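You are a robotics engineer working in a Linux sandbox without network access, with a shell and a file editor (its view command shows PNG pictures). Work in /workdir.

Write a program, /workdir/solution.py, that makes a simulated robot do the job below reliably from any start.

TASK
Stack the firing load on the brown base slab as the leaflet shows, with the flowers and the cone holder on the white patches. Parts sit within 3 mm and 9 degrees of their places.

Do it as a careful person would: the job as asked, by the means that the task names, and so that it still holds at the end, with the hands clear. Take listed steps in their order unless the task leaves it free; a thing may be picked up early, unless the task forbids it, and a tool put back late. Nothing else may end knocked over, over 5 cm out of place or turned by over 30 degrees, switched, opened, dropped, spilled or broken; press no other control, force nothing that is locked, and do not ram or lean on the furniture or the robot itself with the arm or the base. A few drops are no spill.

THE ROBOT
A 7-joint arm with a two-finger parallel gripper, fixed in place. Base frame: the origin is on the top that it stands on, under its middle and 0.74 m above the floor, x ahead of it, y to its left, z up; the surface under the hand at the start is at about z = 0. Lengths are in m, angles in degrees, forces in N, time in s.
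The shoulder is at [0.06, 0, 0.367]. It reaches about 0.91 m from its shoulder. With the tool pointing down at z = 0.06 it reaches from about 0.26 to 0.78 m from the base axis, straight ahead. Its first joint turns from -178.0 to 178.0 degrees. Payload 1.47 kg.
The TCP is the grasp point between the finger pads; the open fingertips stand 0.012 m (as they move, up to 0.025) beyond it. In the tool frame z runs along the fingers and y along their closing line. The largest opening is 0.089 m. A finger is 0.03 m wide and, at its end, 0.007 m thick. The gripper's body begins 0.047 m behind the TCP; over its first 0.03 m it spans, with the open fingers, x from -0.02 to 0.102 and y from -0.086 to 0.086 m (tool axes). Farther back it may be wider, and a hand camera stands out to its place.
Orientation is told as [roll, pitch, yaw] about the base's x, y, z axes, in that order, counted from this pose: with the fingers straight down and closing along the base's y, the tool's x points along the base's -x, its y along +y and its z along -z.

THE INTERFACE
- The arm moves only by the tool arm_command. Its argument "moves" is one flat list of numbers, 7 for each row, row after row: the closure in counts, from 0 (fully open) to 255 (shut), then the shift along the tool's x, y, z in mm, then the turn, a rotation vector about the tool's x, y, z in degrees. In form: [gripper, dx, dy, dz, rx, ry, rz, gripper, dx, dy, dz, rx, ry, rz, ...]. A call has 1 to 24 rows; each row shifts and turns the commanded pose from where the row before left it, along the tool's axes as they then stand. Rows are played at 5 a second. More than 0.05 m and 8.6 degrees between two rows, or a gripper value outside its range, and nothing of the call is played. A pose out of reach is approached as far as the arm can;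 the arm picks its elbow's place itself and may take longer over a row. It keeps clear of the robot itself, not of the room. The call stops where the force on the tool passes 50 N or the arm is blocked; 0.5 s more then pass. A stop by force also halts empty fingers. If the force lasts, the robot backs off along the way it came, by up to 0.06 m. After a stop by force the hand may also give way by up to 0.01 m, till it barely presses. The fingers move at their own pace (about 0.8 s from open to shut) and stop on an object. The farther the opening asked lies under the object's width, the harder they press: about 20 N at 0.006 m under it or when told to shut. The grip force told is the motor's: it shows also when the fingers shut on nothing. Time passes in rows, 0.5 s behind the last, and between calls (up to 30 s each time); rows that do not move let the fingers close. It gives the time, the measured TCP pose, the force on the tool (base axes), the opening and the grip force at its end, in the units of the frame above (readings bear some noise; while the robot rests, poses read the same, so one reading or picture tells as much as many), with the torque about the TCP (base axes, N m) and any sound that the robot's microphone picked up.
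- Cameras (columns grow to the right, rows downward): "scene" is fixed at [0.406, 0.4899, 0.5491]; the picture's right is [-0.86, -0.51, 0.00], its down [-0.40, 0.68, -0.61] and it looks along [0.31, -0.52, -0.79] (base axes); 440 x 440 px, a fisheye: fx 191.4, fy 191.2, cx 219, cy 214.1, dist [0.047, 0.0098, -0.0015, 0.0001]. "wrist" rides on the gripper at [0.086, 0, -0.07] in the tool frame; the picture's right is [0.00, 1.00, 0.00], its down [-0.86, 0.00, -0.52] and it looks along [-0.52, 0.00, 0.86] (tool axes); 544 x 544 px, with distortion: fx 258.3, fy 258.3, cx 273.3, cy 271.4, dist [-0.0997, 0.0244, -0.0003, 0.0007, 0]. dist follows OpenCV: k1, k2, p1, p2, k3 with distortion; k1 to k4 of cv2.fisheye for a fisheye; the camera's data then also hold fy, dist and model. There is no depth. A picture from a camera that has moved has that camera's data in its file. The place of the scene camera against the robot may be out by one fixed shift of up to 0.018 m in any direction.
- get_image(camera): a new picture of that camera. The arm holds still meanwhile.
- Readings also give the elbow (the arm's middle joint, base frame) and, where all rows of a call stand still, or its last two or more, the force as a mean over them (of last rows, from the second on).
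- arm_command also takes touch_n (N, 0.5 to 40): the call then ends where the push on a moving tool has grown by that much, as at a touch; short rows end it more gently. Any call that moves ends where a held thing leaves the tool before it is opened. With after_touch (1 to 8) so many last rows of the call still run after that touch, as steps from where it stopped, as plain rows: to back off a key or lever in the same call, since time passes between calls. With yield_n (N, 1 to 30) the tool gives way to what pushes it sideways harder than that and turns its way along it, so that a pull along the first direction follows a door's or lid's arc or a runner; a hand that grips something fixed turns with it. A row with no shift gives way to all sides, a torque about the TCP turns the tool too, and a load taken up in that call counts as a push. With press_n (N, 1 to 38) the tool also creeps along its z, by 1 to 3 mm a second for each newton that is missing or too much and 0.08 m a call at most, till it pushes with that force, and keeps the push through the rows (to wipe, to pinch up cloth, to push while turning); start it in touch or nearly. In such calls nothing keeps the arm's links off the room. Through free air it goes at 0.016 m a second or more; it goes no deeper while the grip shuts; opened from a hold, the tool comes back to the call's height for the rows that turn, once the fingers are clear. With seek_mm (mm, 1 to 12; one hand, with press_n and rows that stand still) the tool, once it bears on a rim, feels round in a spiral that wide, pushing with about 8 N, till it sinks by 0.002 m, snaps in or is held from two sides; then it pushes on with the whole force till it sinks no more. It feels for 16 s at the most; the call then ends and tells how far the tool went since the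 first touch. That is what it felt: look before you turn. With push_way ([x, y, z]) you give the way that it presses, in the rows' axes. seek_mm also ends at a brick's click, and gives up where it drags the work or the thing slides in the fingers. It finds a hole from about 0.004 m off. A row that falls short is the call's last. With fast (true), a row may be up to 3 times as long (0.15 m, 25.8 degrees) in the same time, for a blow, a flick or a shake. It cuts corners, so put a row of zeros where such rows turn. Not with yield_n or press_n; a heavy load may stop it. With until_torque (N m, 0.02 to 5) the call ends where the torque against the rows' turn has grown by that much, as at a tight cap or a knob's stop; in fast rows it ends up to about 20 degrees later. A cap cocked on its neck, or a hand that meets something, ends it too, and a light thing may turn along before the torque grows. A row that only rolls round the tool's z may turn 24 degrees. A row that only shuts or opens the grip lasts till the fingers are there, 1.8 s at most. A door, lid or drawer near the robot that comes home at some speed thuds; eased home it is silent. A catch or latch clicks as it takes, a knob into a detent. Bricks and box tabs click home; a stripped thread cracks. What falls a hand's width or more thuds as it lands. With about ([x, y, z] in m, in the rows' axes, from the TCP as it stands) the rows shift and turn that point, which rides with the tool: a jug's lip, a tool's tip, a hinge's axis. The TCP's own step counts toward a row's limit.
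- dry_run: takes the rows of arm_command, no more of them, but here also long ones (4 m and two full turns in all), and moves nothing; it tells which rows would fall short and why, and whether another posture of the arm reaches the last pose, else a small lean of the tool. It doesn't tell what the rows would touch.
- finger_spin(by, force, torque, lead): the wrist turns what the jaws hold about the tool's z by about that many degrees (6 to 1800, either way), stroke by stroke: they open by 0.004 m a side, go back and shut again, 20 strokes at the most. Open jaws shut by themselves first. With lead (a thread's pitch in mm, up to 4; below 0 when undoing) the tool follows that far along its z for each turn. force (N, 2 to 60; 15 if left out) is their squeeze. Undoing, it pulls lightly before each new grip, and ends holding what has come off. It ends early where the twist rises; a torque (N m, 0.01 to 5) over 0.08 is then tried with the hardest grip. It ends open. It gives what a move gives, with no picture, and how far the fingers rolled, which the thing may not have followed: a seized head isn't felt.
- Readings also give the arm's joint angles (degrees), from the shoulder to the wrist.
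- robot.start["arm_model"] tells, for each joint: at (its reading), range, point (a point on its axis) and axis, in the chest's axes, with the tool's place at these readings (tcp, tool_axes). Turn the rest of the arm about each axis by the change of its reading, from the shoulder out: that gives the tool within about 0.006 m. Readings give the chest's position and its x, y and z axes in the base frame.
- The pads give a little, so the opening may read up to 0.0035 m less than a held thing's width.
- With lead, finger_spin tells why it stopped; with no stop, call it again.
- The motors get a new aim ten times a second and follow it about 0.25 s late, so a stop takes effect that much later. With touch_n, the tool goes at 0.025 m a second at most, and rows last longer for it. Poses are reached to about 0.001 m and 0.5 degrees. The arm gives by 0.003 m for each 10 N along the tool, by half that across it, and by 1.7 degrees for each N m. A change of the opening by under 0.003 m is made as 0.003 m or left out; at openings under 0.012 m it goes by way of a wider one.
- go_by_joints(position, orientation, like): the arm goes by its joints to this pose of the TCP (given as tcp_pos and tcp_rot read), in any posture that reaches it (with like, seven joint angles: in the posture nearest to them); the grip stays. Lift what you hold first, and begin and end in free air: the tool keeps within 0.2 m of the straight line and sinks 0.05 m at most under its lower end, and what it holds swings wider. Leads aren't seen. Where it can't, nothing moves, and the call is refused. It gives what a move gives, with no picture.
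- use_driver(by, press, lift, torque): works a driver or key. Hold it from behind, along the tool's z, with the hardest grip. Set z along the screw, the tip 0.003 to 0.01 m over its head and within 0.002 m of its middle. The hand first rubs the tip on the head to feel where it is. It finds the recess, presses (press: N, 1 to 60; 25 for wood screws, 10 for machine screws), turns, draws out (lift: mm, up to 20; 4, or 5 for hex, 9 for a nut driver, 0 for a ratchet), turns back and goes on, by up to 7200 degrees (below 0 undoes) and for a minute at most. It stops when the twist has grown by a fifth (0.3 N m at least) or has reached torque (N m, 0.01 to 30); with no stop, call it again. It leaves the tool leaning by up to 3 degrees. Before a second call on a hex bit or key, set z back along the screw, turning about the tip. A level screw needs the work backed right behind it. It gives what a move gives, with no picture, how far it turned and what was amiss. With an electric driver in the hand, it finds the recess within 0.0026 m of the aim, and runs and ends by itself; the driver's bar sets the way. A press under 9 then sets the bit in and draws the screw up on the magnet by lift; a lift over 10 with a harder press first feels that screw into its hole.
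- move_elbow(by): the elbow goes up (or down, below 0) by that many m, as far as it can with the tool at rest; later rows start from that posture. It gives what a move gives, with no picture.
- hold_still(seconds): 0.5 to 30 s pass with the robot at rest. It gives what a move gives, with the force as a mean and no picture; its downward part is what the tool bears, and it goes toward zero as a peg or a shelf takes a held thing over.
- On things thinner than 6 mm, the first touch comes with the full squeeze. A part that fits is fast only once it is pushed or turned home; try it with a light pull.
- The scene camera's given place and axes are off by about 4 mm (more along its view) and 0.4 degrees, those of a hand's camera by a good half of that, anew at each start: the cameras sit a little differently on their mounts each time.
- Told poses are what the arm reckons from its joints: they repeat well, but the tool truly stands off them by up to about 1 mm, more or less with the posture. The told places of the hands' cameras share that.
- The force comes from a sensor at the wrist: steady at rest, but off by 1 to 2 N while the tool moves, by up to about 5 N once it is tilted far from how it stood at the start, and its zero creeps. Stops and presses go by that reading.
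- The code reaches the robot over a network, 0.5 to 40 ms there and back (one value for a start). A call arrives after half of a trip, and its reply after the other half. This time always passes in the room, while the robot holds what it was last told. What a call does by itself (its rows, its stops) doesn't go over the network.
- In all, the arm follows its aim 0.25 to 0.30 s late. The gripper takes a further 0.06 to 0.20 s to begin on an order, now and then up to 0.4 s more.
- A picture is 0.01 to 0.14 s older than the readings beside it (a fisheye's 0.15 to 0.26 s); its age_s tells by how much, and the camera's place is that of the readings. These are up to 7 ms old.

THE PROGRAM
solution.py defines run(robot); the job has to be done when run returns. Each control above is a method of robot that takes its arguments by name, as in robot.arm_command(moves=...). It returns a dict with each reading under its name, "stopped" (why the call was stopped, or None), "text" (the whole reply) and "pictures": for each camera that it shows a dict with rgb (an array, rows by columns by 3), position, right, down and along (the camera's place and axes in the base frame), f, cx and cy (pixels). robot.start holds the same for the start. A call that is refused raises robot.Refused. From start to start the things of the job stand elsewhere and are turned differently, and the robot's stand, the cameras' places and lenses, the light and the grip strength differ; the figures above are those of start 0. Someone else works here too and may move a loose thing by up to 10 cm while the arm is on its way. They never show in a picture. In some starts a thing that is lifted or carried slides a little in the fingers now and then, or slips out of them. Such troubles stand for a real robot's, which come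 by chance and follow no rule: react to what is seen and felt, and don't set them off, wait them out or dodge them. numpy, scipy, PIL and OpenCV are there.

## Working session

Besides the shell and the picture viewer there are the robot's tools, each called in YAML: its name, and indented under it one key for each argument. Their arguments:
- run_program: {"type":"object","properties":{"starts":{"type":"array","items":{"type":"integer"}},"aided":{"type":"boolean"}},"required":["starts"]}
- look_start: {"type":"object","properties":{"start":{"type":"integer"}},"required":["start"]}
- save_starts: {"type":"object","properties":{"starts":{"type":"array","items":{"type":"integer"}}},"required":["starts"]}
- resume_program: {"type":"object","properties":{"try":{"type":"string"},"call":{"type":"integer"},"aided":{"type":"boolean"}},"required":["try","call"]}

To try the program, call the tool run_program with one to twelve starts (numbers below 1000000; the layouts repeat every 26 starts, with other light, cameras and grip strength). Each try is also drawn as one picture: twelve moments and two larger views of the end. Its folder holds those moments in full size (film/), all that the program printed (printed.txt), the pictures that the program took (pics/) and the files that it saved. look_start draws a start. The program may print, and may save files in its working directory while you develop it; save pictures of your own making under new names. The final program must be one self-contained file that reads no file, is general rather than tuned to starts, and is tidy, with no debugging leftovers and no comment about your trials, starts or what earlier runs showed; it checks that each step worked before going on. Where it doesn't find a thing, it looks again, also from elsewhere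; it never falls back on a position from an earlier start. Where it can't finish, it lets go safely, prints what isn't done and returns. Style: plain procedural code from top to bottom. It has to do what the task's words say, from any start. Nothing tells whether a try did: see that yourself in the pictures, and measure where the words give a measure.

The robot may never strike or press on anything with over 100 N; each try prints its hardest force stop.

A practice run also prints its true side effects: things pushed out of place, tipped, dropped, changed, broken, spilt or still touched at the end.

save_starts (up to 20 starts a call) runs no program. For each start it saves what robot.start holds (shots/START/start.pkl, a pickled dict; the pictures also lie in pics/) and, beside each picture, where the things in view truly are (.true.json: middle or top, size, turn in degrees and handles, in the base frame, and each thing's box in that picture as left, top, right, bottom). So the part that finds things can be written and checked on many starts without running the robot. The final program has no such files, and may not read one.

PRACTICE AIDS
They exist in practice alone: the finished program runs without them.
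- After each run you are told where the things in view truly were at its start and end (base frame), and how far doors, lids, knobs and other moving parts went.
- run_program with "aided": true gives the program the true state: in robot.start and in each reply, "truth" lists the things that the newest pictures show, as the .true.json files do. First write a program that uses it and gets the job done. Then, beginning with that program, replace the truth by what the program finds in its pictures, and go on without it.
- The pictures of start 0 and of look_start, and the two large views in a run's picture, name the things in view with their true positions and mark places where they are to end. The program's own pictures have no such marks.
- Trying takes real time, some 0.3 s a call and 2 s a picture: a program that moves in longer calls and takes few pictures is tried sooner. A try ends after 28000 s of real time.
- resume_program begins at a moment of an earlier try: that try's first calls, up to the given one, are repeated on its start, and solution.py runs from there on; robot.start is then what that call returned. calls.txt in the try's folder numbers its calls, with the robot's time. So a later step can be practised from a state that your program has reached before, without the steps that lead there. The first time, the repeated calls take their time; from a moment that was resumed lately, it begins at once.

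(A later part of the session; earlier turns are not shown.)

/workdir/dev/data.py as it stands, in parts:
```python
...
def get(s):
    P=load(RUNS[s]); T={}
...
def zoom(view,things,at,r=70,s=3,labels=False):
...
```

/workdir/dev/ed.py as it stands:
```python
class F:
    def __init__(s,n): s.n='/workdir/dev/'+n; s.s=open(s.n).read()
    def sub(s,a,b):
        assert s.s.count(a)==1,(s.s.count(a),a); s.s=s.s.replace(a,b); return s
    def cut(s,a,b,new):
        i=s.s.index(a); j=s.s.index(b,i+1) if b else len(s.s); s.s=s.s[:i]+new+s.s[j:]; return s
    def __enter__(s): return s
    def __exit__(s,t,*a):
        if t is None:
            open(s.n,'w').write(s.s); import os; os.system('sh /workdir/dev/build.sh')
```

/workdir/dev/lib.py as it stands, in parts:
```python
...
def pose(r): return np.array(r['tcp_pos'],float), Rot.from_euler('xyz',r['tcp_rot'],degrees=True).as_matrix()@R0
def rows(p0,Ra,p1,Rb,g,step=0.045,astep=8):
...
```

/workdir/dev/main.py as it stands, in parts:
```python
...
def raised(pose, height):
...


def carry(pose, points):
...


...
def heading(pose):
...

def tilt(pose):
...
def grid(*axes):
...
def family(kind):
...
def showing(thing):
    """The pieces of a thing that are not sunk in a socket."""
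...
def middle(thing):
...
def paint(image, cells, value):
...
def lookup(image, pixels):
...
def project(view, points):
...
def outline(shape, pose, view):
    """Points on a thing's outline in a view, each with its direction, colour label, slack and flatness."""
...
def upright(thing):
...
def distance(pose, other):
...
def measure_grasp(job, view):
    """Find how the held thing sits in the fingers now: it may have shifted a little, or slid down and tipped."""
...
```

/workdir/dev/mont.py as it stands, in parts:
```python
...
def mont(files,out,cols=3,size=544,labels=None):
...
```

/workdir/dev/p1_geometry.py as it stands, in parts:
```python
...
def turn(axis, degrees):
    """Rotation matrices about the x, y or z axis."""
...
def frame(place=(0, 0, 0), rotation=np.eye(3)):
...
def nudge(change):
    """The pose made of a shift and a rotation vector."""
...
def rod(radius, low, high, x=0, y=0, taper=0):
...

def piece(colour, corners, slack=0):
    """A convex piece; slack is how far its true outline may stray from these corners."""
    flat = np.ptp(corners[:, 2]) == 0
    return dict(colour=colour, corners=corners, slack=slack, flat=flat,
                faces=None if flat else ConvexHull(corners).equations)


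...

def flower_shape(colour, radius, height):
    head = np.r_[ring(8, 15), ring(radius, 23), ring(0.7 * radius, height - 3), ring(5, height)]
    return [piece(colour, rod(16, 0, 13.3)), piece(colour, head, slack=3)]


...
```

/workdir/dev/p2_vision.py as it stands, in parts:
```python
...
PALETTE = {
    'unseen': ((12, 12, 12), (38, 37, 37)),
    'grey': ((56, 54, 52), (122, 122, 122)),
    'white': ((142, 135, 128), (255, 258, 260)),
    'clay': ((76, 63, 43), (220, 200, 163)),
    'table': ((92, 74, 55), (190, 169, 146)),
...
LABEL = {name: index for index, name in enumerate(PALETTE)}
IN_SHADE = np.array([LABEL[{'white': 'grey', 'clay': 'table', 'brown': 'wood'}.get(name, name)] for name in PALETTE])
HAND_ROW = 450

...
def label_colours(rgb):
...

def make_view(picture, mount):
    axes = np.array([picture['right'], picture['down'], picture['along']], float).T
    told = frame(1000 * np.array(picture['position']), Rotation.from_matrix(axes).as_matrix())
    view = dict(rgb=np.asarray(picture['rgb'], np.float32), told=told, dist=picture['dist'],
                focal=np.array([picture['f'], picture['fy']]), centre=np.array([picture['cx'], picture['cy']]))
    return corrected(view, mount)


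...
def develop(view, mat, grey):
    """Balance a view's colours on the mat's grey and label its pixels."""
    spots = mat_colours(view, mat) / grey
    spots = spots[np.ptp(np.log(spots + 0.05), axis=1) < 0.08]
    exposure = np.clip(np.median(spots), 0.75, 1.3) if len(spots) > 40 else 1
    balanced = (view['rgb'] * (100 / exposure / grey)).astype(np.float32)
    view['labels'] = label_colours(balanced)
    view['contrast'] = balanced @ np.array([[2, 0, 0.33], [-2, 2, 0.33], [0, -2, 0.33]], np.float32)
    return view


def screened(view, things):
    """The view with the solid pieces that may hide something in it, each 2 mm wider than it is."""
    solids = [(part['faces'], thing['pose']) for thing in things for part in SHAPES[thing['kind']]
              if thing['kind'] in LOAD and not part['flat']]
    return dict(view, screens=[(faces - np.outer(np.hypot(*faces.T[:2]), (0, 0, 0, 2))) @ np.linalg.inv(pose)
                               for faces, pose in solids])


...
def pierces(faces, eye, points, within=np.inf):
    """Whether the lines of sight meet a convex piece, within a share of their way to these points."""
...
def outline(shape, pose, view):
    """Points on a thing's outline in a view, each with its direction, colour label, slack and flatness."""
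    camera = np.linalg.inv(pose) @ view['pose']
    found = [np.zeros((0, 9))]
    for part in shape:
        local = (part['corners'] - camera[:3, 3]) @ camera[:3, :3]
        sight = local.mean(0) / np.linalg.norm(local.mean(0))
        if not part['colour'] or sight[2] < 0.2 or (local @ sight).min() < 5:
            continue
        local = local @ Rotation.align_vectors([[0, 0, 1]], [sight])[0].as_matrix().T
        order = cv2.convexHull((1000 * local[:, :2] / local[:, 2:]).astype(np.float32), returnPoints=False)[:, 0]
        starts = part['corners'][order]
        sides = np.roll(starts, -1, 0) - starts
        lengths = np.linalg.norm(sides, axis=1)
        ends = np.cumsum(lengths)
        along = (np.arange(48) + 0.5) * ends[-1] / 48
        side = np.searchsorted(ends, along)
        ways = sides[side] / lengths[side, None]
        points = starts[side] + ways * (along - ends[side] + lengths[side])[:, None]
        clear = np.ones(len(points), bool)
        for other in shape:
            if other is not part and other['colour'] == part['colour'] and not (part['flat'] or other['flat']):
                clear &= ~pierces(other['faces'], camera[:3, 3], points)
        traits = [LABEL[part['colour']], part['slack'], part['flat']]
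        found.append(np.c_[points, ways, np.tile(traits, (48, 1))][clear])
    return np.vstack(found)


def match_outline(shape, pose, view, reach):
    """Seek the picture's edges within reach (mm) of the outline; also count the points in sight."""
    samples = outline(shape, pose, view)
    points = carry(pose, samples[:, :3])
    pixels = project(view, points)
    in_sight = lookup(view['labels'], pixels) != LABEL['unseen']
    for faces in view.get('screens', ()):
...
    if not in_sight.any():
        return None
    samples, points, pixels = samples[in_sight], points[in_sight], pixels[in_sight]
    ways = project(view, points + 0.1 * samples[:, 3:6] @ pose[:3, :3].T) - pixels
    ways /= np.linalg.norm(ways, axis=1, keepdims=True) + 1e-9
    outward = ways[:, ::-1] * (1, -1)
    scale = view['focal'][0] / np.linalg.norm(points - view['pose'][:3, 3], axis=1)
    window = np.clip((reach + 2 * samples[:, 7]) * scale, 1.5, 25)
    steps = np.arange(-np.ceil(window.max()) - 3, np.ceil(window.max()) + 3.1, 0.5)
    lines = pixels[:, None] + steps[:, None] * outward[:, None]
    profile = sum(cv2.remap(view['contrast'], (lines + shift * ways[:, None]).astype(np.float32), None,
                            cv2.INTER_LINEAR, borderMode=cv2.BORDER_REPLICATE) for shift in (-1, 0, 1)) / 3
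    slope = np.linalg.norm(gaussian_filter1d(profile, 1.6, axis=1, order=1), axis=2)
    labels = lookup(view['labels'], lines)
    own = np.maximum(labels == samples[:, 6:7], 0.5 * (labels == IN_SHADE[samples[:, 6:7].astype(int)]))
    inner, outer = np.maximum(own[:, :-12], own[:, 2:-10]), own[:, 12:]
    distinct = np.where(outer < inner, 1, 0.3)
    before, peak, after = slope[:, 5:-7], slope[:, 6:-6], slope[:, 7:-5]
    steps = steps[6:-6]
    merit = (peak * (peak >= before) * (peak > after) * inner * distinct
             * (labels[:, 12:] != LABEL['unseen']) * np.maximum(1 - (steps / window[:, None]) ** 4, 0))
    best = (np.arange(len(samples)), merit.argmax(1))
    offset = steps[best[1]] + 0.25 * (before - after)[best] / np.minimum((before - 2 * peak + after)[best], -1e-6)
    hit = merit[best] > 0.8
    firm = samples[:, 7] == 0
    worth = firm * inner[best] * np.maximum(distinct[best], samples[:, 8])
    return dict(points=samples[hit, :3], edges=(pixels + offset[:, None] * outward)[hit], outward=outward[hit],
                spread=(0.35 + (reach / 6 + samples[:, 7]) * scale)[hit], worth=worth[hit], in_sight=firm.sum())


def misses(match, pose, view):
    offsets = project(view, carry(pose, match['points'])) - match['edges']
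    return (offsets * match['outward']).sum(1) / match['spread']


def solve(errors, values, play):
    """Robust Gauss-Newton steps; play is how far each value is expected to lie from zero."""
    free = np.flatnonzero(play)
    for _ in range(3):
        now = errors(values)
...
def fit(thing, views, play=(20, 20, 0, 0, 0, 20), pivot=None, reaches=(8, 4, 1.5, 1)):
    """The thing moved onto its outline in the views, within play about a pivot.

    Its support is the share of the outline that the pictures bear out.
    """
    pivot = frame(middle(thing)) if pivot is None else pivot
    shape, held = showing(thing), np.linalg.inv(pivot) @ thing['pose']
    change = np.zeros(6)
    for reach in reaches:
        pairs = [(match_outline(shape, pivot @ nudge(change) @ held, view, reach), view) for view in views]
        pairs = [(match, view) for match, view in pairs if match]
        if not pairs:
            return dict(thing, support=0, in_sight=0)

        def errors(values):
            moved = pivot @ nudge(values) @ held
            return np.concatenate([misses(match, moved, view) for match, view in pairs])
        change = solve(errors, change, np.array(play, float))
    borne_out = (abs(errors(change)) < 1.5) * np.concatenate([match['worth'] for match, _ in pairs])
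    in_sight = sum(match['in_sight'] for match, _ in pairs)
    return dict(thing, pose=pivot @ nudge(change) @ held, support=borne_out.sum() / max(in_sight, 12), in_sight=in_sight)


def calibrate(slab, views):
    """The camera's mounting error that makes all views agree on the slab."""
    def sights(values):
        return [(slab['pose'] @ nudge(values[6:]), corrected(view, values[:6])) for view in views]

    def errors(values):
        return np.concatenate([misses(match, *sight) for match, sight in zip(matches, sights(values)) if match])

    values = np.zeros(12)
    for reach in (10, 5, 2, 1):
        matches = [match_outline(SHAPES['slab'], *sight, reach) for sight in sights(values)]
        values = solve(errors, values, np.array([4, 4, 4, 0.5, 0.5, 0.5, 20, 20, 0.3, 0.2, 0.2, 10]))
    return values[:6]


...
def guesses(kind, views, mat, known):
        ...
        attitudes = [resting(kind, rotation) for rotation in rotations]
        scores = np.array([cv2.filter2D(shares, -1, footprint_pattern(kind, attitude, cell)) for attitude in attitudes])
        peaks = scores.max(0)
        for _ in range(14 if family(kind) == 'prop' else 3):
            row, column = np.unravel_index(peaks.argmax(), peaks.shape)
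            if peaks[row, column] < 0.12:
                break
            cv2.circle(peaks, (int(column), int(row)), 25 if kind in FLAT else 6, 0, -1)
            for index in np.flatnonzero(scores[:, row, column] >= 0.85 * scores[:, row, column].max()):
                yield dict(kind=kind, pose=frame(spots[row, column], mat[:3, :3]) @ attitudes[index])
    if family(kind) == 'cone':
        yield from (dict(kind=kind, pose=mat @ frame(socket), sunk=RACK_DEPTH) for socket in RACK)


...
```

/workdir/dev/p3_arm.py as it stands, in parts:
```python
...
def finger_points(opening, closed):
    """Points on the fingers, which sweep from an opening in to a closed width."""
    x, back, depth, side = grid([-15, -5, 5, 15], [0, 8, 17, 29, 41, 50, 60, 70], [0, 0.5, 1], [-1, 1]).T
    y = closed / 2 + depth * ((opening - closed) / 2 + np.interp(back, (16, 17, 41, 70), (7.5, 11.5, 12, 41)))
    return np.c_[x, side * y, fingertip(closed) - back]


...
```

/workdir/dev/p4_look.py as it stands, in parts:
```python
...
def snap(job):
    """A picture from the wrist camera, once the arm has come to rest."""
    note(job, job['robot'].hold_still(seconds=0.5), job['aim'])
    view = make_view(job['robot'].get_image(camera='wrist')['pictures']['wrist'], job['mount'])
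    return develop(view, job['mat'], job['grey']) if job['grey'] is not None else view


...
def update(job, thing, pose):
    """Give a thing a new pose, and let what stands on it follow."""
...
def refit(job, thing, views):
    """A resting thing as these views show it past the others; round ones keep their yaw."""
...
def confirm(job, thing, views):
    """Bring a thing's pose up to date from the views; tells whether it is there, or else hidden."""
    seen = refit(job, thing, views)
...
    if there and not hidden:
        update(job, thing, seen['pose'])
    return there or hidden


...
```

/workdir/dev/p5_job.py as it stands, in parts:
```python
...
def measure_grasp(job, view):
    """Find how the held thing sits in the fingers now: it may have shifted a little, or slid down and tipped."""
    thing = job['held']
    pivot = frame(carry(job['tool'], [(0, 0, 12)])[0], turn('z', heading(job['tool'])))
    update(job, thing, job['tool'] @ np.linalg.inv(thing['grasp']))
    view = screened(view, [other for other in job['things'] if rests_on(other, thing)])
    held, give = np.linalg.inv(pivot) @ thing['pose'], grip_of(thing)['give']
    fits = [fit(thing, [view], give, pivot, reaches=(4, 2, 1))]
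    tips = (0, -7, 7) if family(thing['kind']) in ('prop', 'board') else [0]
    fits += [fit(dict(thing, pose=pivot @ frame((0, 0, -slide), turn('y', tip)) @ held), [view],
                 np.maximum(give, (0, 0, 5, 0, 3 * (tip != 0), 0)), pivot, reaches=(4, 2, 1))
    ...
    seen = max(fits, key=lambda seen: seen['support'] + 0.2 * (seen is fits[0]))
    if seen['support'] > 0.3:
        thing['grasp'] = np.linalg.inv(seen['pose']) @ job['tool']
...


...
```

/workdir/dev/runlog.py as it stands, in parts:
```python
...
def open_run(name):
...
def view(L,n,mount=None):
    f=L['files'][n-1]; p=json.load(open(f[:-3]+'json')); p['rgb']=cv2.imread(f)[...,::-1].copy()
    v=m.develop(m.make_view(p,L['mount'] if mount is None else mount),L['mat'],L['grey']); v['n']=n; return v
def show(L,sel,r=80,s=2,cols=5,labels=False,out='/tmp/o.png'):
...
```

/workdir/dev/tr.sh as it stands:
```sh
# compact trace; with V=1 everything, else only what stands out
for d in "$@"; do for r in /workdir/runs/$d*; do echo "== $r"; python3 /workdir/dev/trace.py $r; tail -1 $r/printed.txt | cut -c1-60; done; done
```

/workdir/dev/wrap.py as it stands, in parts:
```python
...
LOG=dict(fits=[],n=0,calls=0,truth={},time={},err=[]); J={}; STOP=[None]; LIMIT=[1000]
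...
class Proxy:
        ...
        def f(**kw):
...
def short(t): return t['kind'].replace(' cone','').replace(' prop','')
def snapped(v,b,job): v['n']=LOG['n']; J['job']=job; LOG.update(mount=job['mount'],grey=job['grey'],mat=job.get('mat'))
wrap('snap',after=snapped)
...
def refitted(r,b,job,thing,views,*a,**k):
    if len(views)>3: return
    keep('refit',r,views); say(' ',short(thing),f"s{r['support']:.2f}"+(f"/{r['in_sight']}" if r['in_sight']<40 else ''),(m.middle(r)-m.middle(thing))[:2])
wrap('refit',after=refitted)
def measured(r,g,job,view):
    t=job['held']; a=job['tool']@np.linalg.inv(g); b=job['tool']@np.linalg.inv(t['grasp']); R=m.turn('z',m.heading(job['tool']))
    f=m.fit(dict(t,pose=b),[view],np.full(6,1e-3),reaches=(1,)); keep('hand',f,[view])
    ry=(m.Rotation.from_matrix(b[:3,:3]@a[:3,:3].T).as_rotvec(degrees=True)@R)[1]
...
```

```bash
cd /workdir/dev; sh tr.sh 018 | cut -c1-220 | head -120
```

```text
== /workdir/runs/018_start14
28 p9 survey short prop 0.58, peony 0.55, tall prop 0.51 19
43 p13 mount [0.98, 1.67, -0.49, 0.22, 0.07, 0.19]
ro ho gr wh bl C ta ta ta C
233 p44 board [533 -689 28] y-263 p-48; board s0.90 [-0.5 -2.1]
da
299 p56 peony [322 -358 30] y-197 p-12; peony s0.00/9 [0. 0.]
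308 p57 ## Setback: the fingers missed the peony
C
334 p65 survey peony 0.34 19
pe C sh sh sh C bo
calls 460 pics 87 855s {'arm_command': 430, 'go_by_joints': 
== /workdir/runs/018_start25
28 p9 survey board 0.59, board 0.57, short prop 0.59, dahlia 0.58, holder 0.50, rose 0.43, tall prop L 0.47, tall prop 0.36, peony L 0.43 19
43 p13 mount [0.6, 2.49, -3.57, -0.16, -0.06, -0.09]
ro ho gr
99 p22 ## Setback: the hand did not get where it was sent
C
124 p30 survey tall prop L 0.72, short prop 0.53 19
124 p30 green [822 -62 41] y-135 p-42;
C wh C ho bl C ta ta
265 p54 short [744 127 47] y65 p-0; SET DOWN [687.7 -69.6 12.] tilt 0
299 p59 study tall prop s0.72 tilt 91
299 p59 ## Setback: the tall prop cannot be picked up
C
324 p67 survey short prop 0.58, tall prop L 0.67 19
338 p70 study tall prop s0.74 tilt 91
338 p70 ## Setback: the tall prop cannot be picked up
C
363 p78 survey short prop 0.56, tall prop L 0.66 19
377 p81 study tall prop s0.75 tilt 91
377 p81 ## Setback: the tall prop cannot be picked up
C
402 p89 survey tall prop L 0.66, short prop 0.56 19
416 p92 study tall prop s0.74 tilt 91
416 p92 ## Setback: the tall prop cannot be picked up
C
441 p100 survey short prop 0.57, tall prop L 0.65 19
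455 p103 study tall prop s0.75 tilt 91
455 p103 tall [844 138 11] y-133 p-36 lying; SET DOWN [655.8 -149.6 25.3] tilt 91; gap -2.6 [0.1 -0.1]
489 p108 study tall prop s0.77 tilt 90
489 p108 tall [633 -114 24] y-57 p30 lying; SET DOWN [668.8 -218.4 12.] tilt 0
ta C bo
569 p121 dahlia [838 7 28] y-144 p-24; dahlia s0.00/0 [0.7 1.3]; dahlia s0.00/0 [1.9 -1.2]
pe C
627 p132 short [688 -69 47] y46 p-0; short s0.31 [-0.7 -0.8]
647 p135 short [671 184 35] y67 p-0; short s0.53 [2.5 3.]; gap -3.3 [0.3 -0.3]
664 p137 SOUND heard: thud short s0.10 [6.1 1.8]
667 p138 CHECK short s0.14 [1.5 -2.3]; AGAIN
674 p140 short [487 -283 144] y-254 p-0; short s0.02 [0.9 5.1]
679 p141 ## Setback: the short prop is not where it was seen
C
704 p149 survey short prop L 0.83 19
704 p149 short [672 62 47] y55 p-0; short s0.24 [0.2 0.1]
724 p152 CHECK short s0.31 [0.6 0.1]
745 p157 study short prop s0.82 tilt 90
745 p157 short [550 -378 24] y-248 p-0 lying; SET DOWN [220.8 -469.8 24.5] tilt 90
779 p162 study short prop s0.78 tilt 90
779 p162 short [235 -438 24] y-112 p30 lying; SET DOWN [687.7 -69.6 12.] tilt 0
791 p163 REFUSED go_by_joints it found no way there; nothing moved [13.9 43.4 -0.2 83.4 -61.4 78.2 125.8] hand s0.73 [-1.3 0. 3.5] ry1.9; gap 3.0 [0.5 0.2]
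800 p164 short [688 -70 47] y46 p-0; off [0.1 -2.1]
820 p167 CHECK short s0.31 [0. -0.3]
bo
calls 848 pics 172 1488s {'arm_command': 672, 'go_by_joints'
== /workdir/runs/018_start3
28 p9 survey peony L 0.74, white cone 0.58 19
43 p13 mount [2.31, -2.57, -1.1, 0.09, -0.13, 0.2]
ro ho gr
115 p25 white [580 156 41] y-224 p-0; white s0.35 [0. -0.3]; white s0.22/37 [-0.1 -0.4]
C ho bl C ta ta
230 p44 tall [322 99 56] y-181 p12; hand s0.45 [7.1 0. -5.2] ry-6.9; gap 4.3 [0.9 -0.2]; gap 4.3 [0.1 -0.5]; gap -4.9 [-0.2 -0.1] NO TOUCH
C
262 p49 board [861 -171 28] y-225 p-42;
292 p55 dahlia [476 180 28] y-136 p-0; off [-1.6 0.4]
322 p61 study peony s0.84 tilt 71
322 p61 peony [259 219 21] y-57 p36 lying; peony s0.00/0 [0.8 -1.2]; SET DOWN [634.7 92.9 12.] tilt 0
pe C da C sh
422 p79 short [431 126 47] y-207 p-0; short s0.18 [0.3 -1.8]
C sh C bo
calls 496 pics 92 934s {'arm_command': 499, 'go_by_joints': 
== /workdir/runs/018_start8
28 p9 survey white cone 0.58, short prop 0.58, blue cone 0.54, rose 0.54, short prop 0.51, tall prop 0.50, short prop 0.49, tall prop 0.48, peony 0.43, tall prop 0.42 19
43 p13 mount [1.59, 0.06, -3.4, -0.19, -0.11, -0.39]
ro ho gr C
123 p27 holder [481 429 37] y-180 p-0; off [1.5 0.1]
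wh
162 p33 tall [255 480 56] y-65 p-0; SET DOWN [270.7 406. 12.] tilt 0
bl C ta ta ta C
278 p51 short [606 469 47] y-169 p-6; SET DOWN [180.8 426.4 12.] tilt 0
C
303 p55 board [730 488 28] y-172 p-42;
da pe C sh
414 p75 short [181 426 47] y-180 p-0; short s0.15 [0.5 0.8]
C sh C
467 p85 board [731 323 28] y-180 p-12; off [-1.4 -0.8]
calls 487 pics 88 932s {'arm_command': 518, 'go_by_joints': 
```

```bash
cd /workdir/dev; cat > /tmp/s.py <<'EOF'
import sys;sys.path.insert(0,'/workdir/dev')
from runlog import *
ims=[];lab=[]
for run,sel in (('018_start3',[(46,'hand'),(81,'hand'),(82,'refit')]),('018_start8',[(77,'hand'),(78,'refit')]),('018_start25',[(134,'hand'),(135,'refit'),(153,'refit')])):
    L=open_run(run)
    for tag,t,ns in L['fits']:
        if (ns[0],tag) in sel and 'prop' in t['kind'] and len(ims)<10 and not (ns[0]==153 and t['support']>0.35):
            v=view(L,ns[0]); ims.append(zoom(v,[(t,t['pose'])],m.middle(t),85,1.5 if 0 else 2,False)[::1,::1]); lab.append(f"{ns[0]} {tag} {t['support']:.2f}")
mont([cv2.resize(i,(300,300),interpolation=cv2.INTER_AREA) for i in ims],'/tmp/o.png',4,0,lab)
EOF
python /tmp/s.py
```

```text
(no output)
```

View /tmp/o.png

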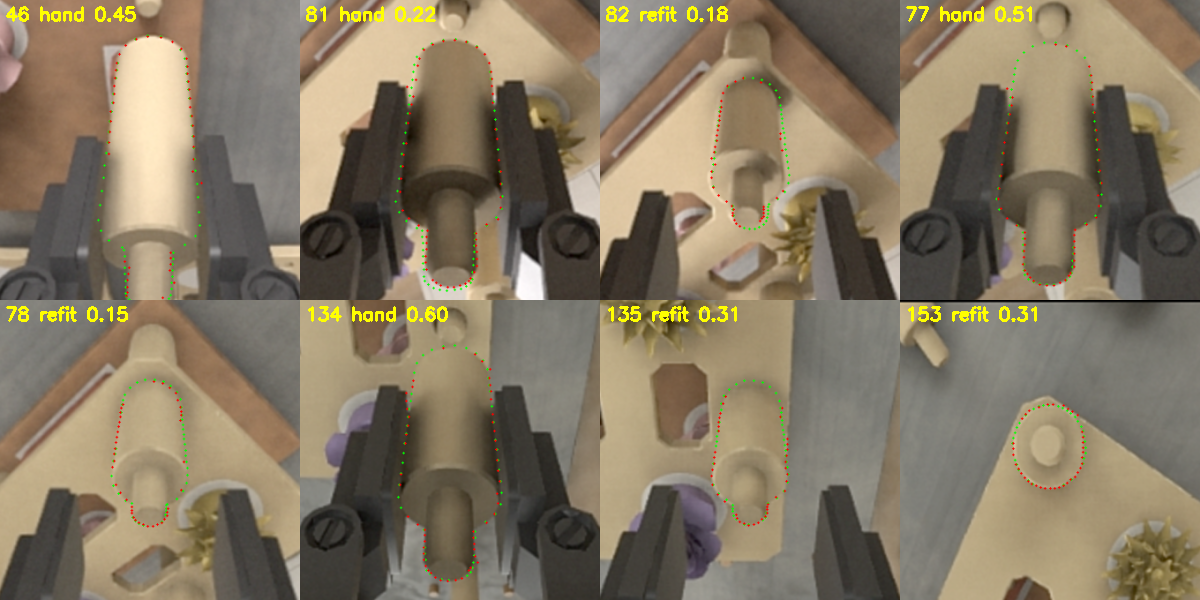

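```bash
cd /workdir/dev; cat > /tmp/s.py <<'EOF'
import sys;sys.path.insert(0,'/workdir/dev')
from runlog import *
from collections import defaultdict
H=defaultdict(list); names=list(m.PALETTE)
for run in ('018_start3','018_start8','018_start25','018_start14','017_start2'):
    L=open_run(run); cache={}
    for tag,t,ns in L['fits']:
        if t['kind'] in m.FLAT or ns[0]>100: continue
        n=ns[0]
        if n not in cache: cache={n:view(L,n)}
        v=cache[n]; part=m.showing(t)[0]; s=m.outline([part],t['pose'],v)
        if not len(s): continue
        px=m.project(v,m.carry(t['pose'],s[:,:3])); c=px.mean(0); px=px+(c-px)/np.linalg.norm(c-px,axis=1)[:,None]*3
        lb=m.lookup(v['labels'],px); H[(m.family(t['kind']) if 'prop' in t['kind'] else t['kind'],tag)].append(np.bincount(lb,minlength=13)/len(lb))
for k,h in sorted(H.items()):
    h=np.array(h); print(k,len(h),' '.join(f"{names[i]} {h[:,i].mean():.2f}/{h[:,i].max():.2f}" for i in np.argsort(-h.mean(0))[:5] if h[:,i].mean()>0.02))
EOF
python /tmp/s.py
```

```text
('blue cone', 'hand') 5 blue 0.76/0.88 grey 0.15/0.25 unseen 0.05/0.17
('blue cone', 'refit') 24 blue 0.87/1.00 grey 0.06/0.33 unseen 0.05/0.23
('dahlia', 'hand') 5 olive 1.00/1.00
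('dahlia', 'refit') 22 olive 1.00/1.00
('green cone', 'hand') 5 green 0.68/0.77 grey 0.16/0.19 clay 0.07/0.12 table 0.06/0.12 brown 0.02/0.06
('green cone', 'refit') 27 green 0.98/1.00
('holder', 'hand') 9 red 0.70/0.90 pink 0.26/0.35
('holder', 'refit') 68 red 0.74/0.98 pink 0.15/0.35 green 0.02/0.27 grey 0.02/0.33
('peony', 'hand') 5 purple 0.99/1.00
('peony', 'refit') 21 purple 0.95/1.00 grey 0.05/1.00
('prop', 'hand') 30 clay 0.60/0.85 table 0.32/0.73 wood 0.07/0.44
('prop', 'refit') 93 clay 0.77/1.00 table 0.20/0.65 wood 0.02/0.33
('rose', 'hand') 5 pink 1.00/1.00
('rose', 'refit') 31 pink 1.00/1.00
('white cone', 'hand') 5 grey 0.70/0.79 table 0.14/0.25 unseen 0.10/0.17 white 0.04/0.08
('white cone', 'refit') 25 white 0.73/0.94 grey 0.13/0.25 table 0.11/0.69
```

```bash
cd /workdir/dev; cat > /tmp/e.py <<'EOF'
import sys; sys.path.insert(0,'/workdir/dev')
from ed import F
with F('p1_geometry.py') as f:
    f.cut("def piece(","def flower_shape",'''def piece(colour, corners, slack=0, faint=False):
    """A convex piece; slack is how far its true outline may stray from these corners."""
    flat = np.ptp(corners[:, 2]) == 0
    return dict(colour=colour, corners=corners, slack=slack, faint=faint, flat=flat,
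                faces=None if flat else ConvexHull(corners).equations)


def prop_shape(height):
    body, pin = rod(12.5, 0, height - 0.5), rod(6.5, height - 1, height + 17.6, taper=1.6)
    return [piece('clay', body), piece('clay', pin)] + [piece('clay', part[20:], faint=True) for part in (body, pin)]


''')
with F('p2_vision.py') as f:
    f.cut("def screened","    solids = ",'''def expectant(view, things):
    """The view for checking on what is expected in it: faint edges count, and these things may hide others."""
''')
    f.sub("    return dict(view, screens=[(faces - np.outer(np.hypot(*faces.T[:2]), (0, 0, 0, 2))) @ np.linalg.inv(pose)\n                               for faces, pose in solids])",
          "    screens = [(faces - np.outer(np.hypot(*faces.T[:2]), (0, 0, 0, 2))) @ np.linalg.inv(pose) for faces, pose in solids]\n    return dict(view, expectant=True, screens=screens)")
    f.sub("dist=picture['dist'],\n","dist=picture['dist'], expectant=False, screens=[],\n")
    f.sub("view.get('screens', ())","view['screens']")
    f.sub('''        if not part['colour'] or sight[2] < 0.2 or (local @ sight).min() < 5:
            continue
''','''        if not part['colour'] or sight[2] < 0.2 or (local @ sight).min() < 5:
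            continue
        if part['faint'] and not view['expectant'] or part['flat'] and camera[2, 3] < part['corners'][0, 2] + 10:
            continue
''')
    f.sub('''        along = (np.arange(48) + 0.5) * ends[-1] / 48
''','''        count = 24 if part['faint'] else 48
        along = (np.arange(count) + 0.5) * ends[-1] / count
''')
    f.sub('''            if other is not part and other['colour'] == part['colour'] and not (part['flat'] or other['flat']):
                clear &= ~pierces(other['faces'], camera[:3, 3], points)
''','''            if other is not part and other['colour'] == part['colour'] and not other['flat']:
                clear &= ~pierces(other['faces'], camera[:3, 3], points, 0.99 if part['flat'] else np.inf)
''')
    f.sub("np.tile(traits, (48, 1))","np.tile(traits, (count, 1))")
    f.sub("0.5 * (labels == IN_SHADE[samples[:, 6:7].astype(int)]))","0.5 * IN_SHADE[samples[:, 6:7].astype(int), labels])")
    f.cut("IN_SHADE = ","HAND_ROW",'''IN_SHADE = np.array([[seen in {'white': ('grey', 'table'), 'clay': ('table', 'wood'), 'brown': ('wood',)}.get(name, ())
                      for seen in PALETTE] for name in PALETTE])
''')
    f.cut("    hit = merit[best] > 0.8","def misses",'''    firm = samples[:, 7] == 0
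    if view['expectant']:
        hit = merit[best] > 0.8 * inner[best] * distinct[best]
        weight = np.where(firm, 1, 0.25)
        worth = weight * np.maximum(distinct[best], firm)
    else:
        hit = merit[best] > 0.8
        weight = 1 * firm
        worth = weight * inner[best] * np.maximum(distinct[best], samples[:, 8])
    return dict(points=samples[hit, :3], edges=(pixels + offset[:, None] * outward)[hit], outward=outward[hit],
                spread=(0.35 + (reach / 6 + samples[:, 7]) * scale)[hit], worth=worth[hit],
                weight=weight.sum(), firm=firm.sum())


''')
    f.sub("return dict(thing, support=0, in_sight=0)","return dict(thing, support=0, in_sight=0, firm=0)")
    f.cut("    in_sight = sum(match['in_sight']","def calibrate",'''    in_sight, firm = np.sum([(match['weight'], match['firm']) for match, _ in pairs], 0)
    return dict(thing, pose=pivot @ nudge(change) @ held, support=borne_out.sum() / max(in_sight, 12),
                in_sight=in_sight, firm=firm)


''')
    f.sub('''            for index in np.flatnonzero(scores[:, row, column] >= 0.85 * scores[:, row, column].max()):
                yield dict(kind=kind, pose=frame(spots[row, column], mat[:3, :3]) @ attitudes[index])
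''','''            grounds = np.unique(spots[max(row - 4, 0):row + 5, max(column - 4, 0):column + 5, 2])
            for index in np.flatnonzero(scores[:, row, column] >= 0.85 * scores[:, row, column].max()):
                for ground in grounds:
                    yield dict(kind=kind, pose=frame((*spots[row, column, :2], ground), mat[:3, :3]) @ attitudes[index])
''')
with F('p4_look.py') as f:
    f.s=f.s.replace('screened(','expectant(')
    f.sub('''    hidden, there = seen['in_sight'] <= 10, seen['support'] > 0.25
    if there and not hidden:
        update(job, thing, seen['pose'])
    return there or hidden
''','''    if seen['support'] > 0.4 and seen['firm'] > 10:
        update(job, thing, seen['pose'])
    return seen['support'] > 0.4 or seen['in_sight'] < 8
''')
with F('p5_job.py') as f:
    f.s=f.s.replace('screened(','expectant(')
with F('wrap.py') as f:
    f.sub("""(f"/{r['in_sight']}" if r['in_sight']<40 else '')""","""(f"/{r['in_sight']:.0f}" if r['in_sight']<40 else '')""")
    f.sub("f=m.fit(dict(t,pose=b),[view],","f=m.fit(dict(t,pose=b),[m.expectant(view,[])],")
EOF
python /tmp/e.py; cat > t_conf.py <<'EOF'
from runlog import *
from collections import defaultdict
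# support of confirm for things that are there and for places 30 mm beside them
P=defaultdict(list); A=defaultdict(list); E=defaultdict(list); rng=np.random.default_rng(0)
for run in sys.argv[1:]:
    L=open_run(run); cache={}; world=[]
    for i,(tag,t,ns) in enumerate(L['fits']):
        if ns[0]>100: continue
        if tag=='hand': world=[o for o in world if o is not last]
        same=[o for o in world if o['kind']==t['kind'] and m.distance(o['pose'],t['pose'])<20]
        if tag=='hand': t=dict(t,hand=1)
        elif not same or 1: world=[o for o in world if not(o.get('hand') and o['kind']==t['kind'])]
        world=[o for o in world if not any(o is x for x in same)]; others=list(world); world.append(t); last=t
        if tag=='hand' or t['kind'] in m.FLAT and i%3: continue
        cache={n:cache.get(n) or view(L,n) for n in ns}; V=list(cache.values()); job=dict(things=others)
        r=m.refit(job,t,V); k=m.family(t['kind']) if 'white' not in t['kind'] else 'white'
        if k=='prop' and t['pose'][2,3]>90: k='prop on board'
        c=m.middle(r) if 'cone' not in t['kind'] else m.carry(r['pose'],[(0,2.33,29.1)])[0]
        e=min(np.linalg.norm((np.array(o['centre'])*1000-c)*(1,1,0.1)) for o in L['truth'][ns[0]])
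        if e<5: P[k].append(r['support']); E[k].append(e)
        if e>5 or r['support']<0.5: print(run[4:],ns,t['kind'],f"s{r['support']:.2f}/{r['in_sight']:.0f} e{e:.1f}")
        a=m.refit(dict(things=others),dict(t,pose=m.frame(m.turn('z',rng.uniform(0,360))@(rng.uniform(15,45),0,0))@t['pose']),V)
        if m.distance(a['pose'],t['pose'])>4 and a['in_sight']>=8: A[k].append(a['support'])
for k in P: print(k,len(P[k]),'there',np.percentile(P[k],(0,10,50)).round(2),'absent',np.percentile(A[k],(50,90,100)).round(2),'err',np.percentile(E[k],(50,90,100)).round(1))
EOF
python t_conf.py 018_start3 018_start8 018_start25 018_start14 017_start2
```

```text
start3 [25] holder s0.34/71 e0.4
start8 [25] holder s0.35/72 e0.5
start25 [31] green cone s0.44/48 e1.4
start25 [45] holder s0.45/86 e1.3
start14 [25] holder s0.33/70 e1.2
start14 [39] slab s0.38/86 e2.4
start14 [57] peony s0.00/19 e67.8
start2 [35] holder s0.36/73 e0.4
flower 73 there [0.65 0.73 0.84] absent [0.16 0.32 0.44] err [0.9 1.8 2.4]
slab 24 there [0.38 0.6  0.78] absent [0.05 0.11 0.17] err [0.7 0.9 2.4]
holder 68 there [0.33 0.55 0.9 ] absent [0.05 0.29 0.6 ] err [0.6 1.1 1.7]
cone 51 there [0.44 0.83 0.89] absent [0.   0.06 0.15] err [0.9 1.4 2.1]
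white 25 there [0.79 0.84 0.91] absent [0.18 0.35 0.44] err [0.8 1.4 1.6]
prop 67 there [0.59 0.68 0.76] absent [0.12 0.26 0.4 ] err [0.8 1.6 2.1]
board 20 there [0.65 0.75 0.9 ] absent [0.12 0.25 0.26] err [0.7 1.4 1.8]
prop on board 26 there [0.52 0.62 0.69] absent [0.23 0.3  0.48] err [0.5 1.5 2.3]
```

```bash
cd /workdir/dev; cat > t_hand3.py <<'EOF'
from runlog import *
ax=m.Rotation.from_matrix(np.array([[0,1,0],[-0.857,0,-0.515],[-0.515,0,0.857]]).T).as_matrix()
for run in sys.argv[2:]:
    L=open_run(run); out=[]
    for tag,t,ns in L['fits']:
        if tag!='hand' or sys.argv[1] not in t['kind'] or ns[0]>140: continue
        v=view(L,ns[0]); tool=v['told']@np.linalg.inv(m.frame((86,0,-70),ax))
        cen=lambda t: m.middle(t) if 'cone' not in t['kind'] else m.carry(t['pose'],[(0,2.33,29.1)])[0]
        tr=min(L['truth'][ns[0]],key=lambda o:np.linalg.norm(np.array(o['centre'])*1000-cen(t))); e=np.array(tr['centre'])*1000
        if not m.upright(t): continue
        p=t['pose'].copy()
        if m.tilt(p)>3: p=m.frame((*e[:2],p[2,3]),m.turn('z',m.heading(p)))
        p[2,3]+=e[2]-cen(dict(t,pose=p))[2]; res=[]
        for slide in (0,4,10,20):
            th=dict(kind=t['kind'],pose=p,grasp=np.linalg.inv(m.raised(p,slide))@tool); job=dict(held=th,things=[th],tool=tool)
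            m.measure_grasp(job,v); res.append(f"{cen(th)[2]-e[2]:.0f}"+(f"t{m.tilt(th['pose']):.0f}" if m.tilt(th['pose'])>1.5 else ''))
        s=m.fit(th,[m.expectant(v,[])],np.full(6,1e-3),reaches=(1,))['support']
        out.append(f"{ns[0]}{t['kind'][0]} {s:.2f} "+','.join(res)+(f" T{tr['tilt']}" if tr['tilt']>1 else ''))
    print(run[4:],' | '.join(out))
EOF
R="018_start3 018_start8 018_start25 018_start14 017_start2"; python t_hand3.py prop $R & python t_hand3.py cone $R > /tmp/c.txt; wait; cat /tmp/c.txt
```

```text
start3 40t 0.52 -1,0,0,1t2 | 43t 0.42 -6t6,2,9,19 | 46t 0.61 0,2,9,0 | 78s 0.72 -1,-1,-2,-3 | 81s 0.63 -1,-2t6,-2t2,-2t2 | 86s 0.63 -1,-2t7,-2t4,-2t2
start8 35t 0.68 0,1,-1t3,-2t2 | 42t 0.73 0,0,0,2t3 | 45t 0.68 0,1,0,0 | 48t 0.55 0,4,0,-4t6 | 53s 0.75 -0,1,-1,-1 | 74s 0.68 -0,0,-0,-2t2 | 77s 0.71 -0,-0,0t2,-0 | 82s 0.63 -0,0,-1t5,-2t5
start25 50t 0.69 -1,-1,-1,-1 | 53t 0.58 -1,-9t7,-9t7,-1 | 56s 0.68 -2,-3,-3,-4 | 110t 0.59 -1,-1,2,-7 | 112t 0.71 -1,-1,-1,-1 | 134s 0.77 -2,-1,-1t2,-4t2 | 137s 0.46 -3,-6t5,-6t5,-1t2
start14 35t 0.72 -1,-1,-0t2,-1 | 38t 0.67 -0,0,-0,-2t5 | 41t 0.53 -0,4,-1t3,-2t4 | 75s 0.66 -0,-0,-2t5,-3t5 | 78s 0.78 -1,-1,-2,-3t2 | 81s 0.64 -0,-0,-1t4,-1t2
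start2 50t 0.78 -0,-0,-0,-0 | 53t 0.74 -1,-1,-1,-3t5 | 56t 0.68 -0,0,-1t4,-1 | 78s 0.73 -0,-1t5,-2t5,-3t5 | 81s 0.67 -1,-1,-1,-2t2 | 92s 0.73 -1,-1,-1t3,-1 | 102s 0.65 -0,-1,-2,-2
start3 24g 0.49 -0,1,0,0 | 27w 0.57 -1,0,-1,-1 | 35b 0.45 0,1,1,-0
start8 24g 0.64 1,1,1,1 | 32w 0.25 0,4,10,20 T2 | 37b 0.06 0,-0,10,20 T2
start25 32g 0.54 -1,0,-2,-1 | 37w 0.35 -1,3,-2,19 | 45b 0.33 -1,2,10,2
start14 24g 0.38 -1,-1,-1,-1 | 27w 0.53 -0,1,6,1 | 30b 0.47 -0,1,10,-0
start2 34g 0.03 0,1,2,20 | 37w 0.32 0,0,10,20 | 45b 0.51 1,1,2,1
```

```bash
cd /workdir/dev; cat > /tmp/s.py <<'EOF'
import sys;sys.path.insert(0,'/workdir/dev')
from runlog import *
ims=[];lab=[]
for run,sel in (('018_start8',[(24,'hand'),(32,'hand'),(37,'hand')]),('017_start2',[(34,'hand'),(37,'hand')]),('018_start14',[(39,'refit')])):
    L=open_run(run)
    for tag,t,ns in L['fits']:
        if (ns[0],tag) in sel and ('cone' in t['kind'] or t['kind']=='slab'):
            v=m.expectant(view(L,ns[0]),[]); big=t['kind']=='slab'
            ims.append(zoom(v,[(t,t['pose'])],v['pose'][:3,3]+100*v['pose'][:3,2] if big else m.middle(t),270 if big else 70,1 if big else 3,False)); lab.append(f"{ns[0]} {tag} {t['support']:.2f}")
mont([cv2.resize(i,(360,360),interpolation=cv2.INTER_AREA) for i in ims],'/tmp/o.png',3,0,lab)
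EOF
python /tmp/s.py
```

```text
(no output)
```

View /tmp/o.png

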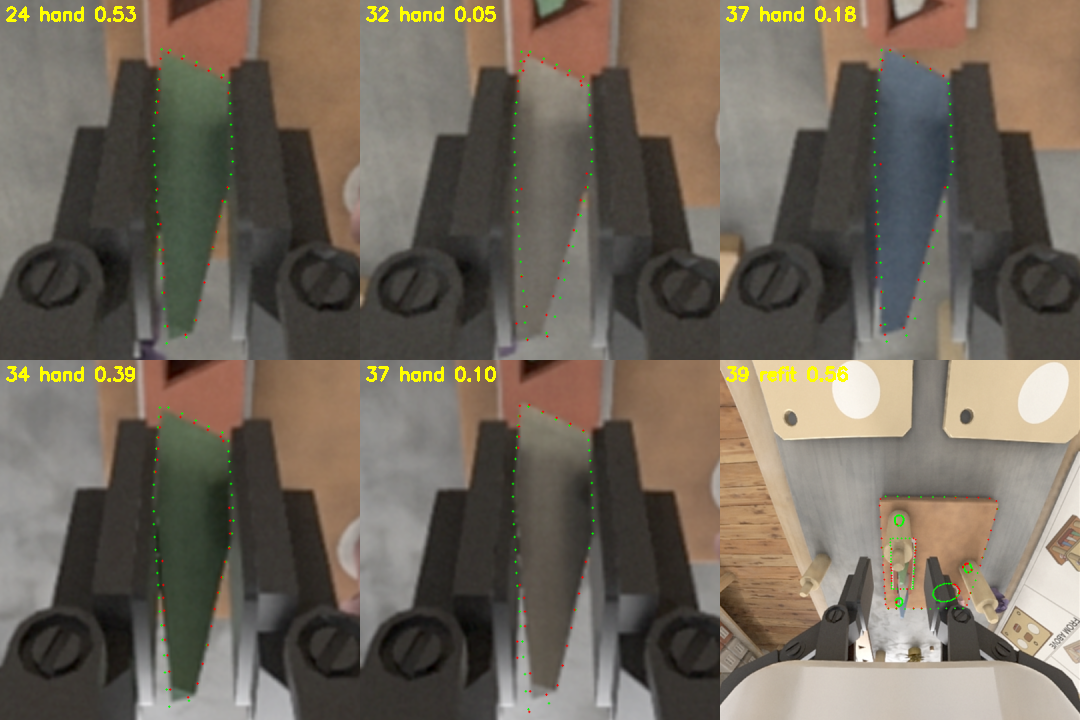

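```bash
cd /workdir/dev; cat > /tmp/e.py <<'EOF'
import sys; sys.path.insert(0,'/workdir/dev')
from ed import F
with F('p2_vision.py') as f:
    f.sub('''    view['labels'] = label_colours(balanced)
''','''    view['labels'] = label_colours(balanced)
    for finger in view['fingers']:
        paint(view['labels'], project(view, finger), LABEL['unseen'])
''')
    f.sub("def make_view(picture, mount):","def make_view(picture, mount, fingers):")
    f.sub("dist=picture['dist'], expectant=False, screens=[],\n","fingers=fingers, expectant=False, screens=[],\n")
    f.sub("                focal=np.array([picture['f'], picture['fy']]), centre=np.array([picture['cx'], picture['cy']]))","                focal=np.array([picture['f'], picture['fy']]), centre=np.array([picture['cx'], picture['cy']]),\n                dist=picture['dist'])")
    f.cut("    in_sight = lookup(view['labels'], pixels)","    scale = view['focal']",'''    ways = project(view, points + 0.1 * samples[:, 3:6] @ pose[:3, :3].T) - pixels
    ways /= np.linalg.norm(ways, axis=1, keepdims=True) + 1e-9
    outward = ways[:, ::-1] * (1, -1)
    in_sight = (lookup(view['labels'], np.array([pixels, pixels + 3 * outward])) != LABEL['unseen']).all(0)
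    for faces in view['screens']:
        in_sight &= ~pierces(faces, view['pose'][:3, 3], points, 0.997)
    if not in_sight.any():
        return None
    samples, points, pixels, ways, outward = (rows[in_sight] for rows in (samples, points, pixels, ways, outward))
''')
with F('p4_look.py') as f:
    f.sub('''    view = make_view(job['robot'].get_image(camera='wrist')['pictures']['wrist'], job['mount'])
''','''    fingers = carry(job['tool'], finger_points(job['width'], job['width']))
    view = make_view(job['robot'].get_image(camera='wrist')['pictures']['wrist'], job['mount'], np.split(fingers, 2))
''')
with F('p3_arm.py') as f:
    f.sub("x, back, depth, side = grid([-15, -5, 5, 15], [0, 8, 17, 29, 41, 50, 60, 70], [0, 0.5, 1], [-1, 1]).T","side, x, back, depth = grid([-1, 1], [-15, -5, 5, 15], [0, 8, 17, 29, 41, 50, 60, 70], [0, 0.5, 1]).T")
with F('p5_job.py') as f:
    f.cut("    fits = [fit(thing, [view]","    if seen['support'] > 0.3",'''    slips = grid(np.arange(0, 25, 4), (0, -7, 7) if thing['kind'] == 'board' else [0])
    fits = [fit(dict(thing, pose=pivot @ frame((0, 0, -slide), turn('y', tip)) @ held), [view],
                np.maximum(give, (0, 0, 3 * (slide > 0), 0, 0, 0)), pivot, reaches=(3, 2, 1)) for slide, tip in slips]
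    seen = max(fits, key=lambda seen: seen['support'] + 0.12 * (seen is fits[0]))
''')
with F('runlog.py') as f:
    f.sub("    v=m.develop(m.make_view(p,L['mount'] if mount is None else mount),L['mat'],L['grey']); v['n']=n; return v",
"""    v=m.make_view(p,L['mount'] if mount is None else mount,[]); tool=v['told']@np.linalg.inv(m.frame((86,0,-70),AX)); w=width(L,n)
    v['fingers']=np.split(m.carry(tool,m.finger_points(w,w)),2); v['tool']=tool
    v=m.develop(v,L['mat'],L['grey']); v['n']=n; return v
AX=m.Rotation.from_matrix(np.array([[0,1,0],[-0.857,0,-0.515],[-0.515,0,0.857]]).T).as_matrix()
def width(L,n):
    if 'width' in L: return L['width'][n]
    import re; w=op=89
    for l in open(L['dir']+'/trace.txt'):
        k=re.match(r'\\[\\d+ p(\\d+) \\d+s\\] (.*)',l)
        if not k or int(k[1])>=n: continue
        if k[2].startswith('PICK'): w=op={'ta':38,'sh':38,'ho':36,'bo':35,'gr':26,'wh':26,'bl':26}.get(k[2][5:7],62)
        elif re.match(r' w\\d',k[2]): w=float(k[2][2:])
        elif k[2].startswith(' gap'): w=op
    return w""")
with F('wrap.py') as f:
    f.sub("J['job']=job; LOG.update(","J['job']=job; LOG.setdefault('width',{})[LOG['n']]=job['width']; LOG.update(")
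EOF
python /tmp/e.py; R="018_start3 018_start8 018_start25 018_start14 017_start2"; (python t_hand3.py prop $R; python t_hand3.py cone $R;python t_hand3.py holder $R) > /tmp/c.txt & python t_conf.py $R; wait; cat /tmp/c.txt
```

```text
start3 [25] holder s0.34/71 e0.4
start8 [25] holder s0.35/72 e0.5
start25 [31] green cone s0.44/48 e1.4
start25 [45] holder s0.45/86 e1.3
start14 [25] holder s0.33/70 e1.2
start14 [39] slab s0.34/67 e1.6
start14 [57] peony s0.00/19 e67.8
start2 [35] holder s0.36/73 e0.4
flower 73 there [0.69 0.73 0.85] absent [0.16 0.32 0.44] err [0.9 1.8 2.4]
slab 24 there [0.34 0.61 0.79] absent [0.06 0.11 0.17] err [0.7 0.9 1.6]
holder 68 there [0.33 0.55 0.9 ] absent [0.06 0.3  0.6 ] err [0.6 1.1 1.7]
cone 51 there [0.44 0.83 0.89] absent [0.   0.06 0.15] err [0.9 1.4 2.1]
white 25 there [0.79 0.84 0.91] absent [0.21 0.38 0.48] err [0.8 1.4 1.6]
prop 67 there [0.59 0.69 0.79] absent [0.13 0.24 0.4 ] err [0.8 1.6 2.1]
board 20 there [0.75 0.78 0.93] absent [0.13 0.25 0.29] err [0.6 1.4 1.8]
prop on board 26 there [0.52 0.62 0.69] absent [0.23 0.29 0.48] err [0.5 1.5 2.3]
start3 40t 0.48 -1,-1,-1,-1 | 43t 0.61 0,2,9,-5 | 46t 0.59 0,0,9,21 | 78s 0.64 -1,-1,-1,-1 | 81s 0.53 -0,-0,-1,-0 | 86s 0.58 -1,-1,-1,-1
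start8 35t 0.60 0,0,0,0 | 42t 0.67 0,0,0,0 | 45t 0.73 0,0,0,0 | 48t 0.53 1,1,2,19 | 53s 0.76 -1,-1,-1,-1 | 74s 0.62 -0,-0,-0,-0 | 77s 0.70 -0,-0,-0,-0 | 82s 0.61 0,0,0,0
start25 50t 0.63 -1,-1,-1,-1 | 53t 0.67 -1,-1,-1,-1 | 56s 0.63 -2,-2,-2,-2 | 110t 0.51 -1,-1,-1,-1 | 112t 0.74 -1,-1,-1,-1 | 134s 0.70 -2,-2,-2,-2 | 137s 0.51 -4,-4,-4,-4
start14 35t 0.68 -1,-1,-1,-1 | 38t 0.71 -0,-0,-0,-0 | 41t 0.62 -0,-0,6,-0 | 75s 0.53 -0,1,-0,-0 | 78s 0.74 -1,-1,-1,-1 | 81s 0.58 -0,-0,-0,-0
start2 50t 0.77 -0,-0,-0,-0 | 53t 0.77 -1,-1,-1,-1 | 56t 0.63 -0,-0,-1,-0 | 78s 0.61 -0,-0,-0,-0 | 81s 0.65 -1,-1,-1,-1 | 92s 0.68 -1,-1,-1,-1 | 102s 0.70 -2,-2,-1,-2
start3 24g 0.60 -0,2,-0,-0 | 27w 0.68 -1,0,-1,-1 | 35b 0.65 1,2,2,2
start8 24g 0.79 2,2,2,2 | 32w 0.65 0,1,7,12 T2 | 37b 0.50 -1,-0,-0,-0 T2
start25 32g 0.92 -1,0,-4,-2 | 37w 0.63 -1,3,-1,-1 | 45b 0.61 -1,2,-1,-1
start14 24g 0.71 -1,1,1,1 | 27w 0.71 -1,1,1,1 | 30b 0.59 -0,-0,-0,-0
start2 34g 0.63 1,2,2,2 | 37w 0.67 0,0,0,0 | 45b 0.67 2,2,2,2
start3 21h 0.59 -0,1,0,-0 | 32h 0.02 0,4,10,20
start8 21h 0.89 -1,-1,-1,-1 | 29h 0.06 -0,4,10,20
start25 21h 0.80 -2,-2,-2,-2 | 42h 0.02 0,4,10,20
start14 21h 0.81 -1,-1,-1,-1
start2 31h 0.59 -2,-2,-2,-2 | 42h 0.01 0,4,10,20
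```

```bash
cd /workdir/dev; cat > /tmp/s.py <<'EOF'
import sys;sys.path.insert(0,'/workdir/dev')
from runlog import *
L=open_run('018_start14'); W={}
for tag,t,ns in L['fits']:
    if ns[0]<=39 and tag=='refit' and t['kind']!='slab': W[(t['kind'],tuple((t['pose'][:2,3]/30).round()))]=t
S=[t for tag,t,ns in L['fits'] if t['kind']=='slab' and ns[0] in (38,39)]
oth=[t for t in W.values() if m.distance(t['pose'],S[0]['pose'])<100]+[t for tag,t,ns in L['fits'] if ns[0]==39 and 'prop' in t['kind']]
v=view(L,39); r=m.refit(dict(things=oth),S[0],[v]); print(r['support'],r['in_sight'],[s['pose'][:2,3] for s in S],r['pose'][:2,3])
e=m.expectant(v,oth); mont([zoom(e,[(r,r['pose'])],m.middle(r),90,3,lb) for lb in (False,True)],'/tmp/o.png',2,0,['',''])
EOF
python /tmp/s.py
```

```text
0.6530612244897959 49.0 [array([ 435.27, -438.02]), array([ 435.1 , -438.38])] [ 435.14 -438.27]
```

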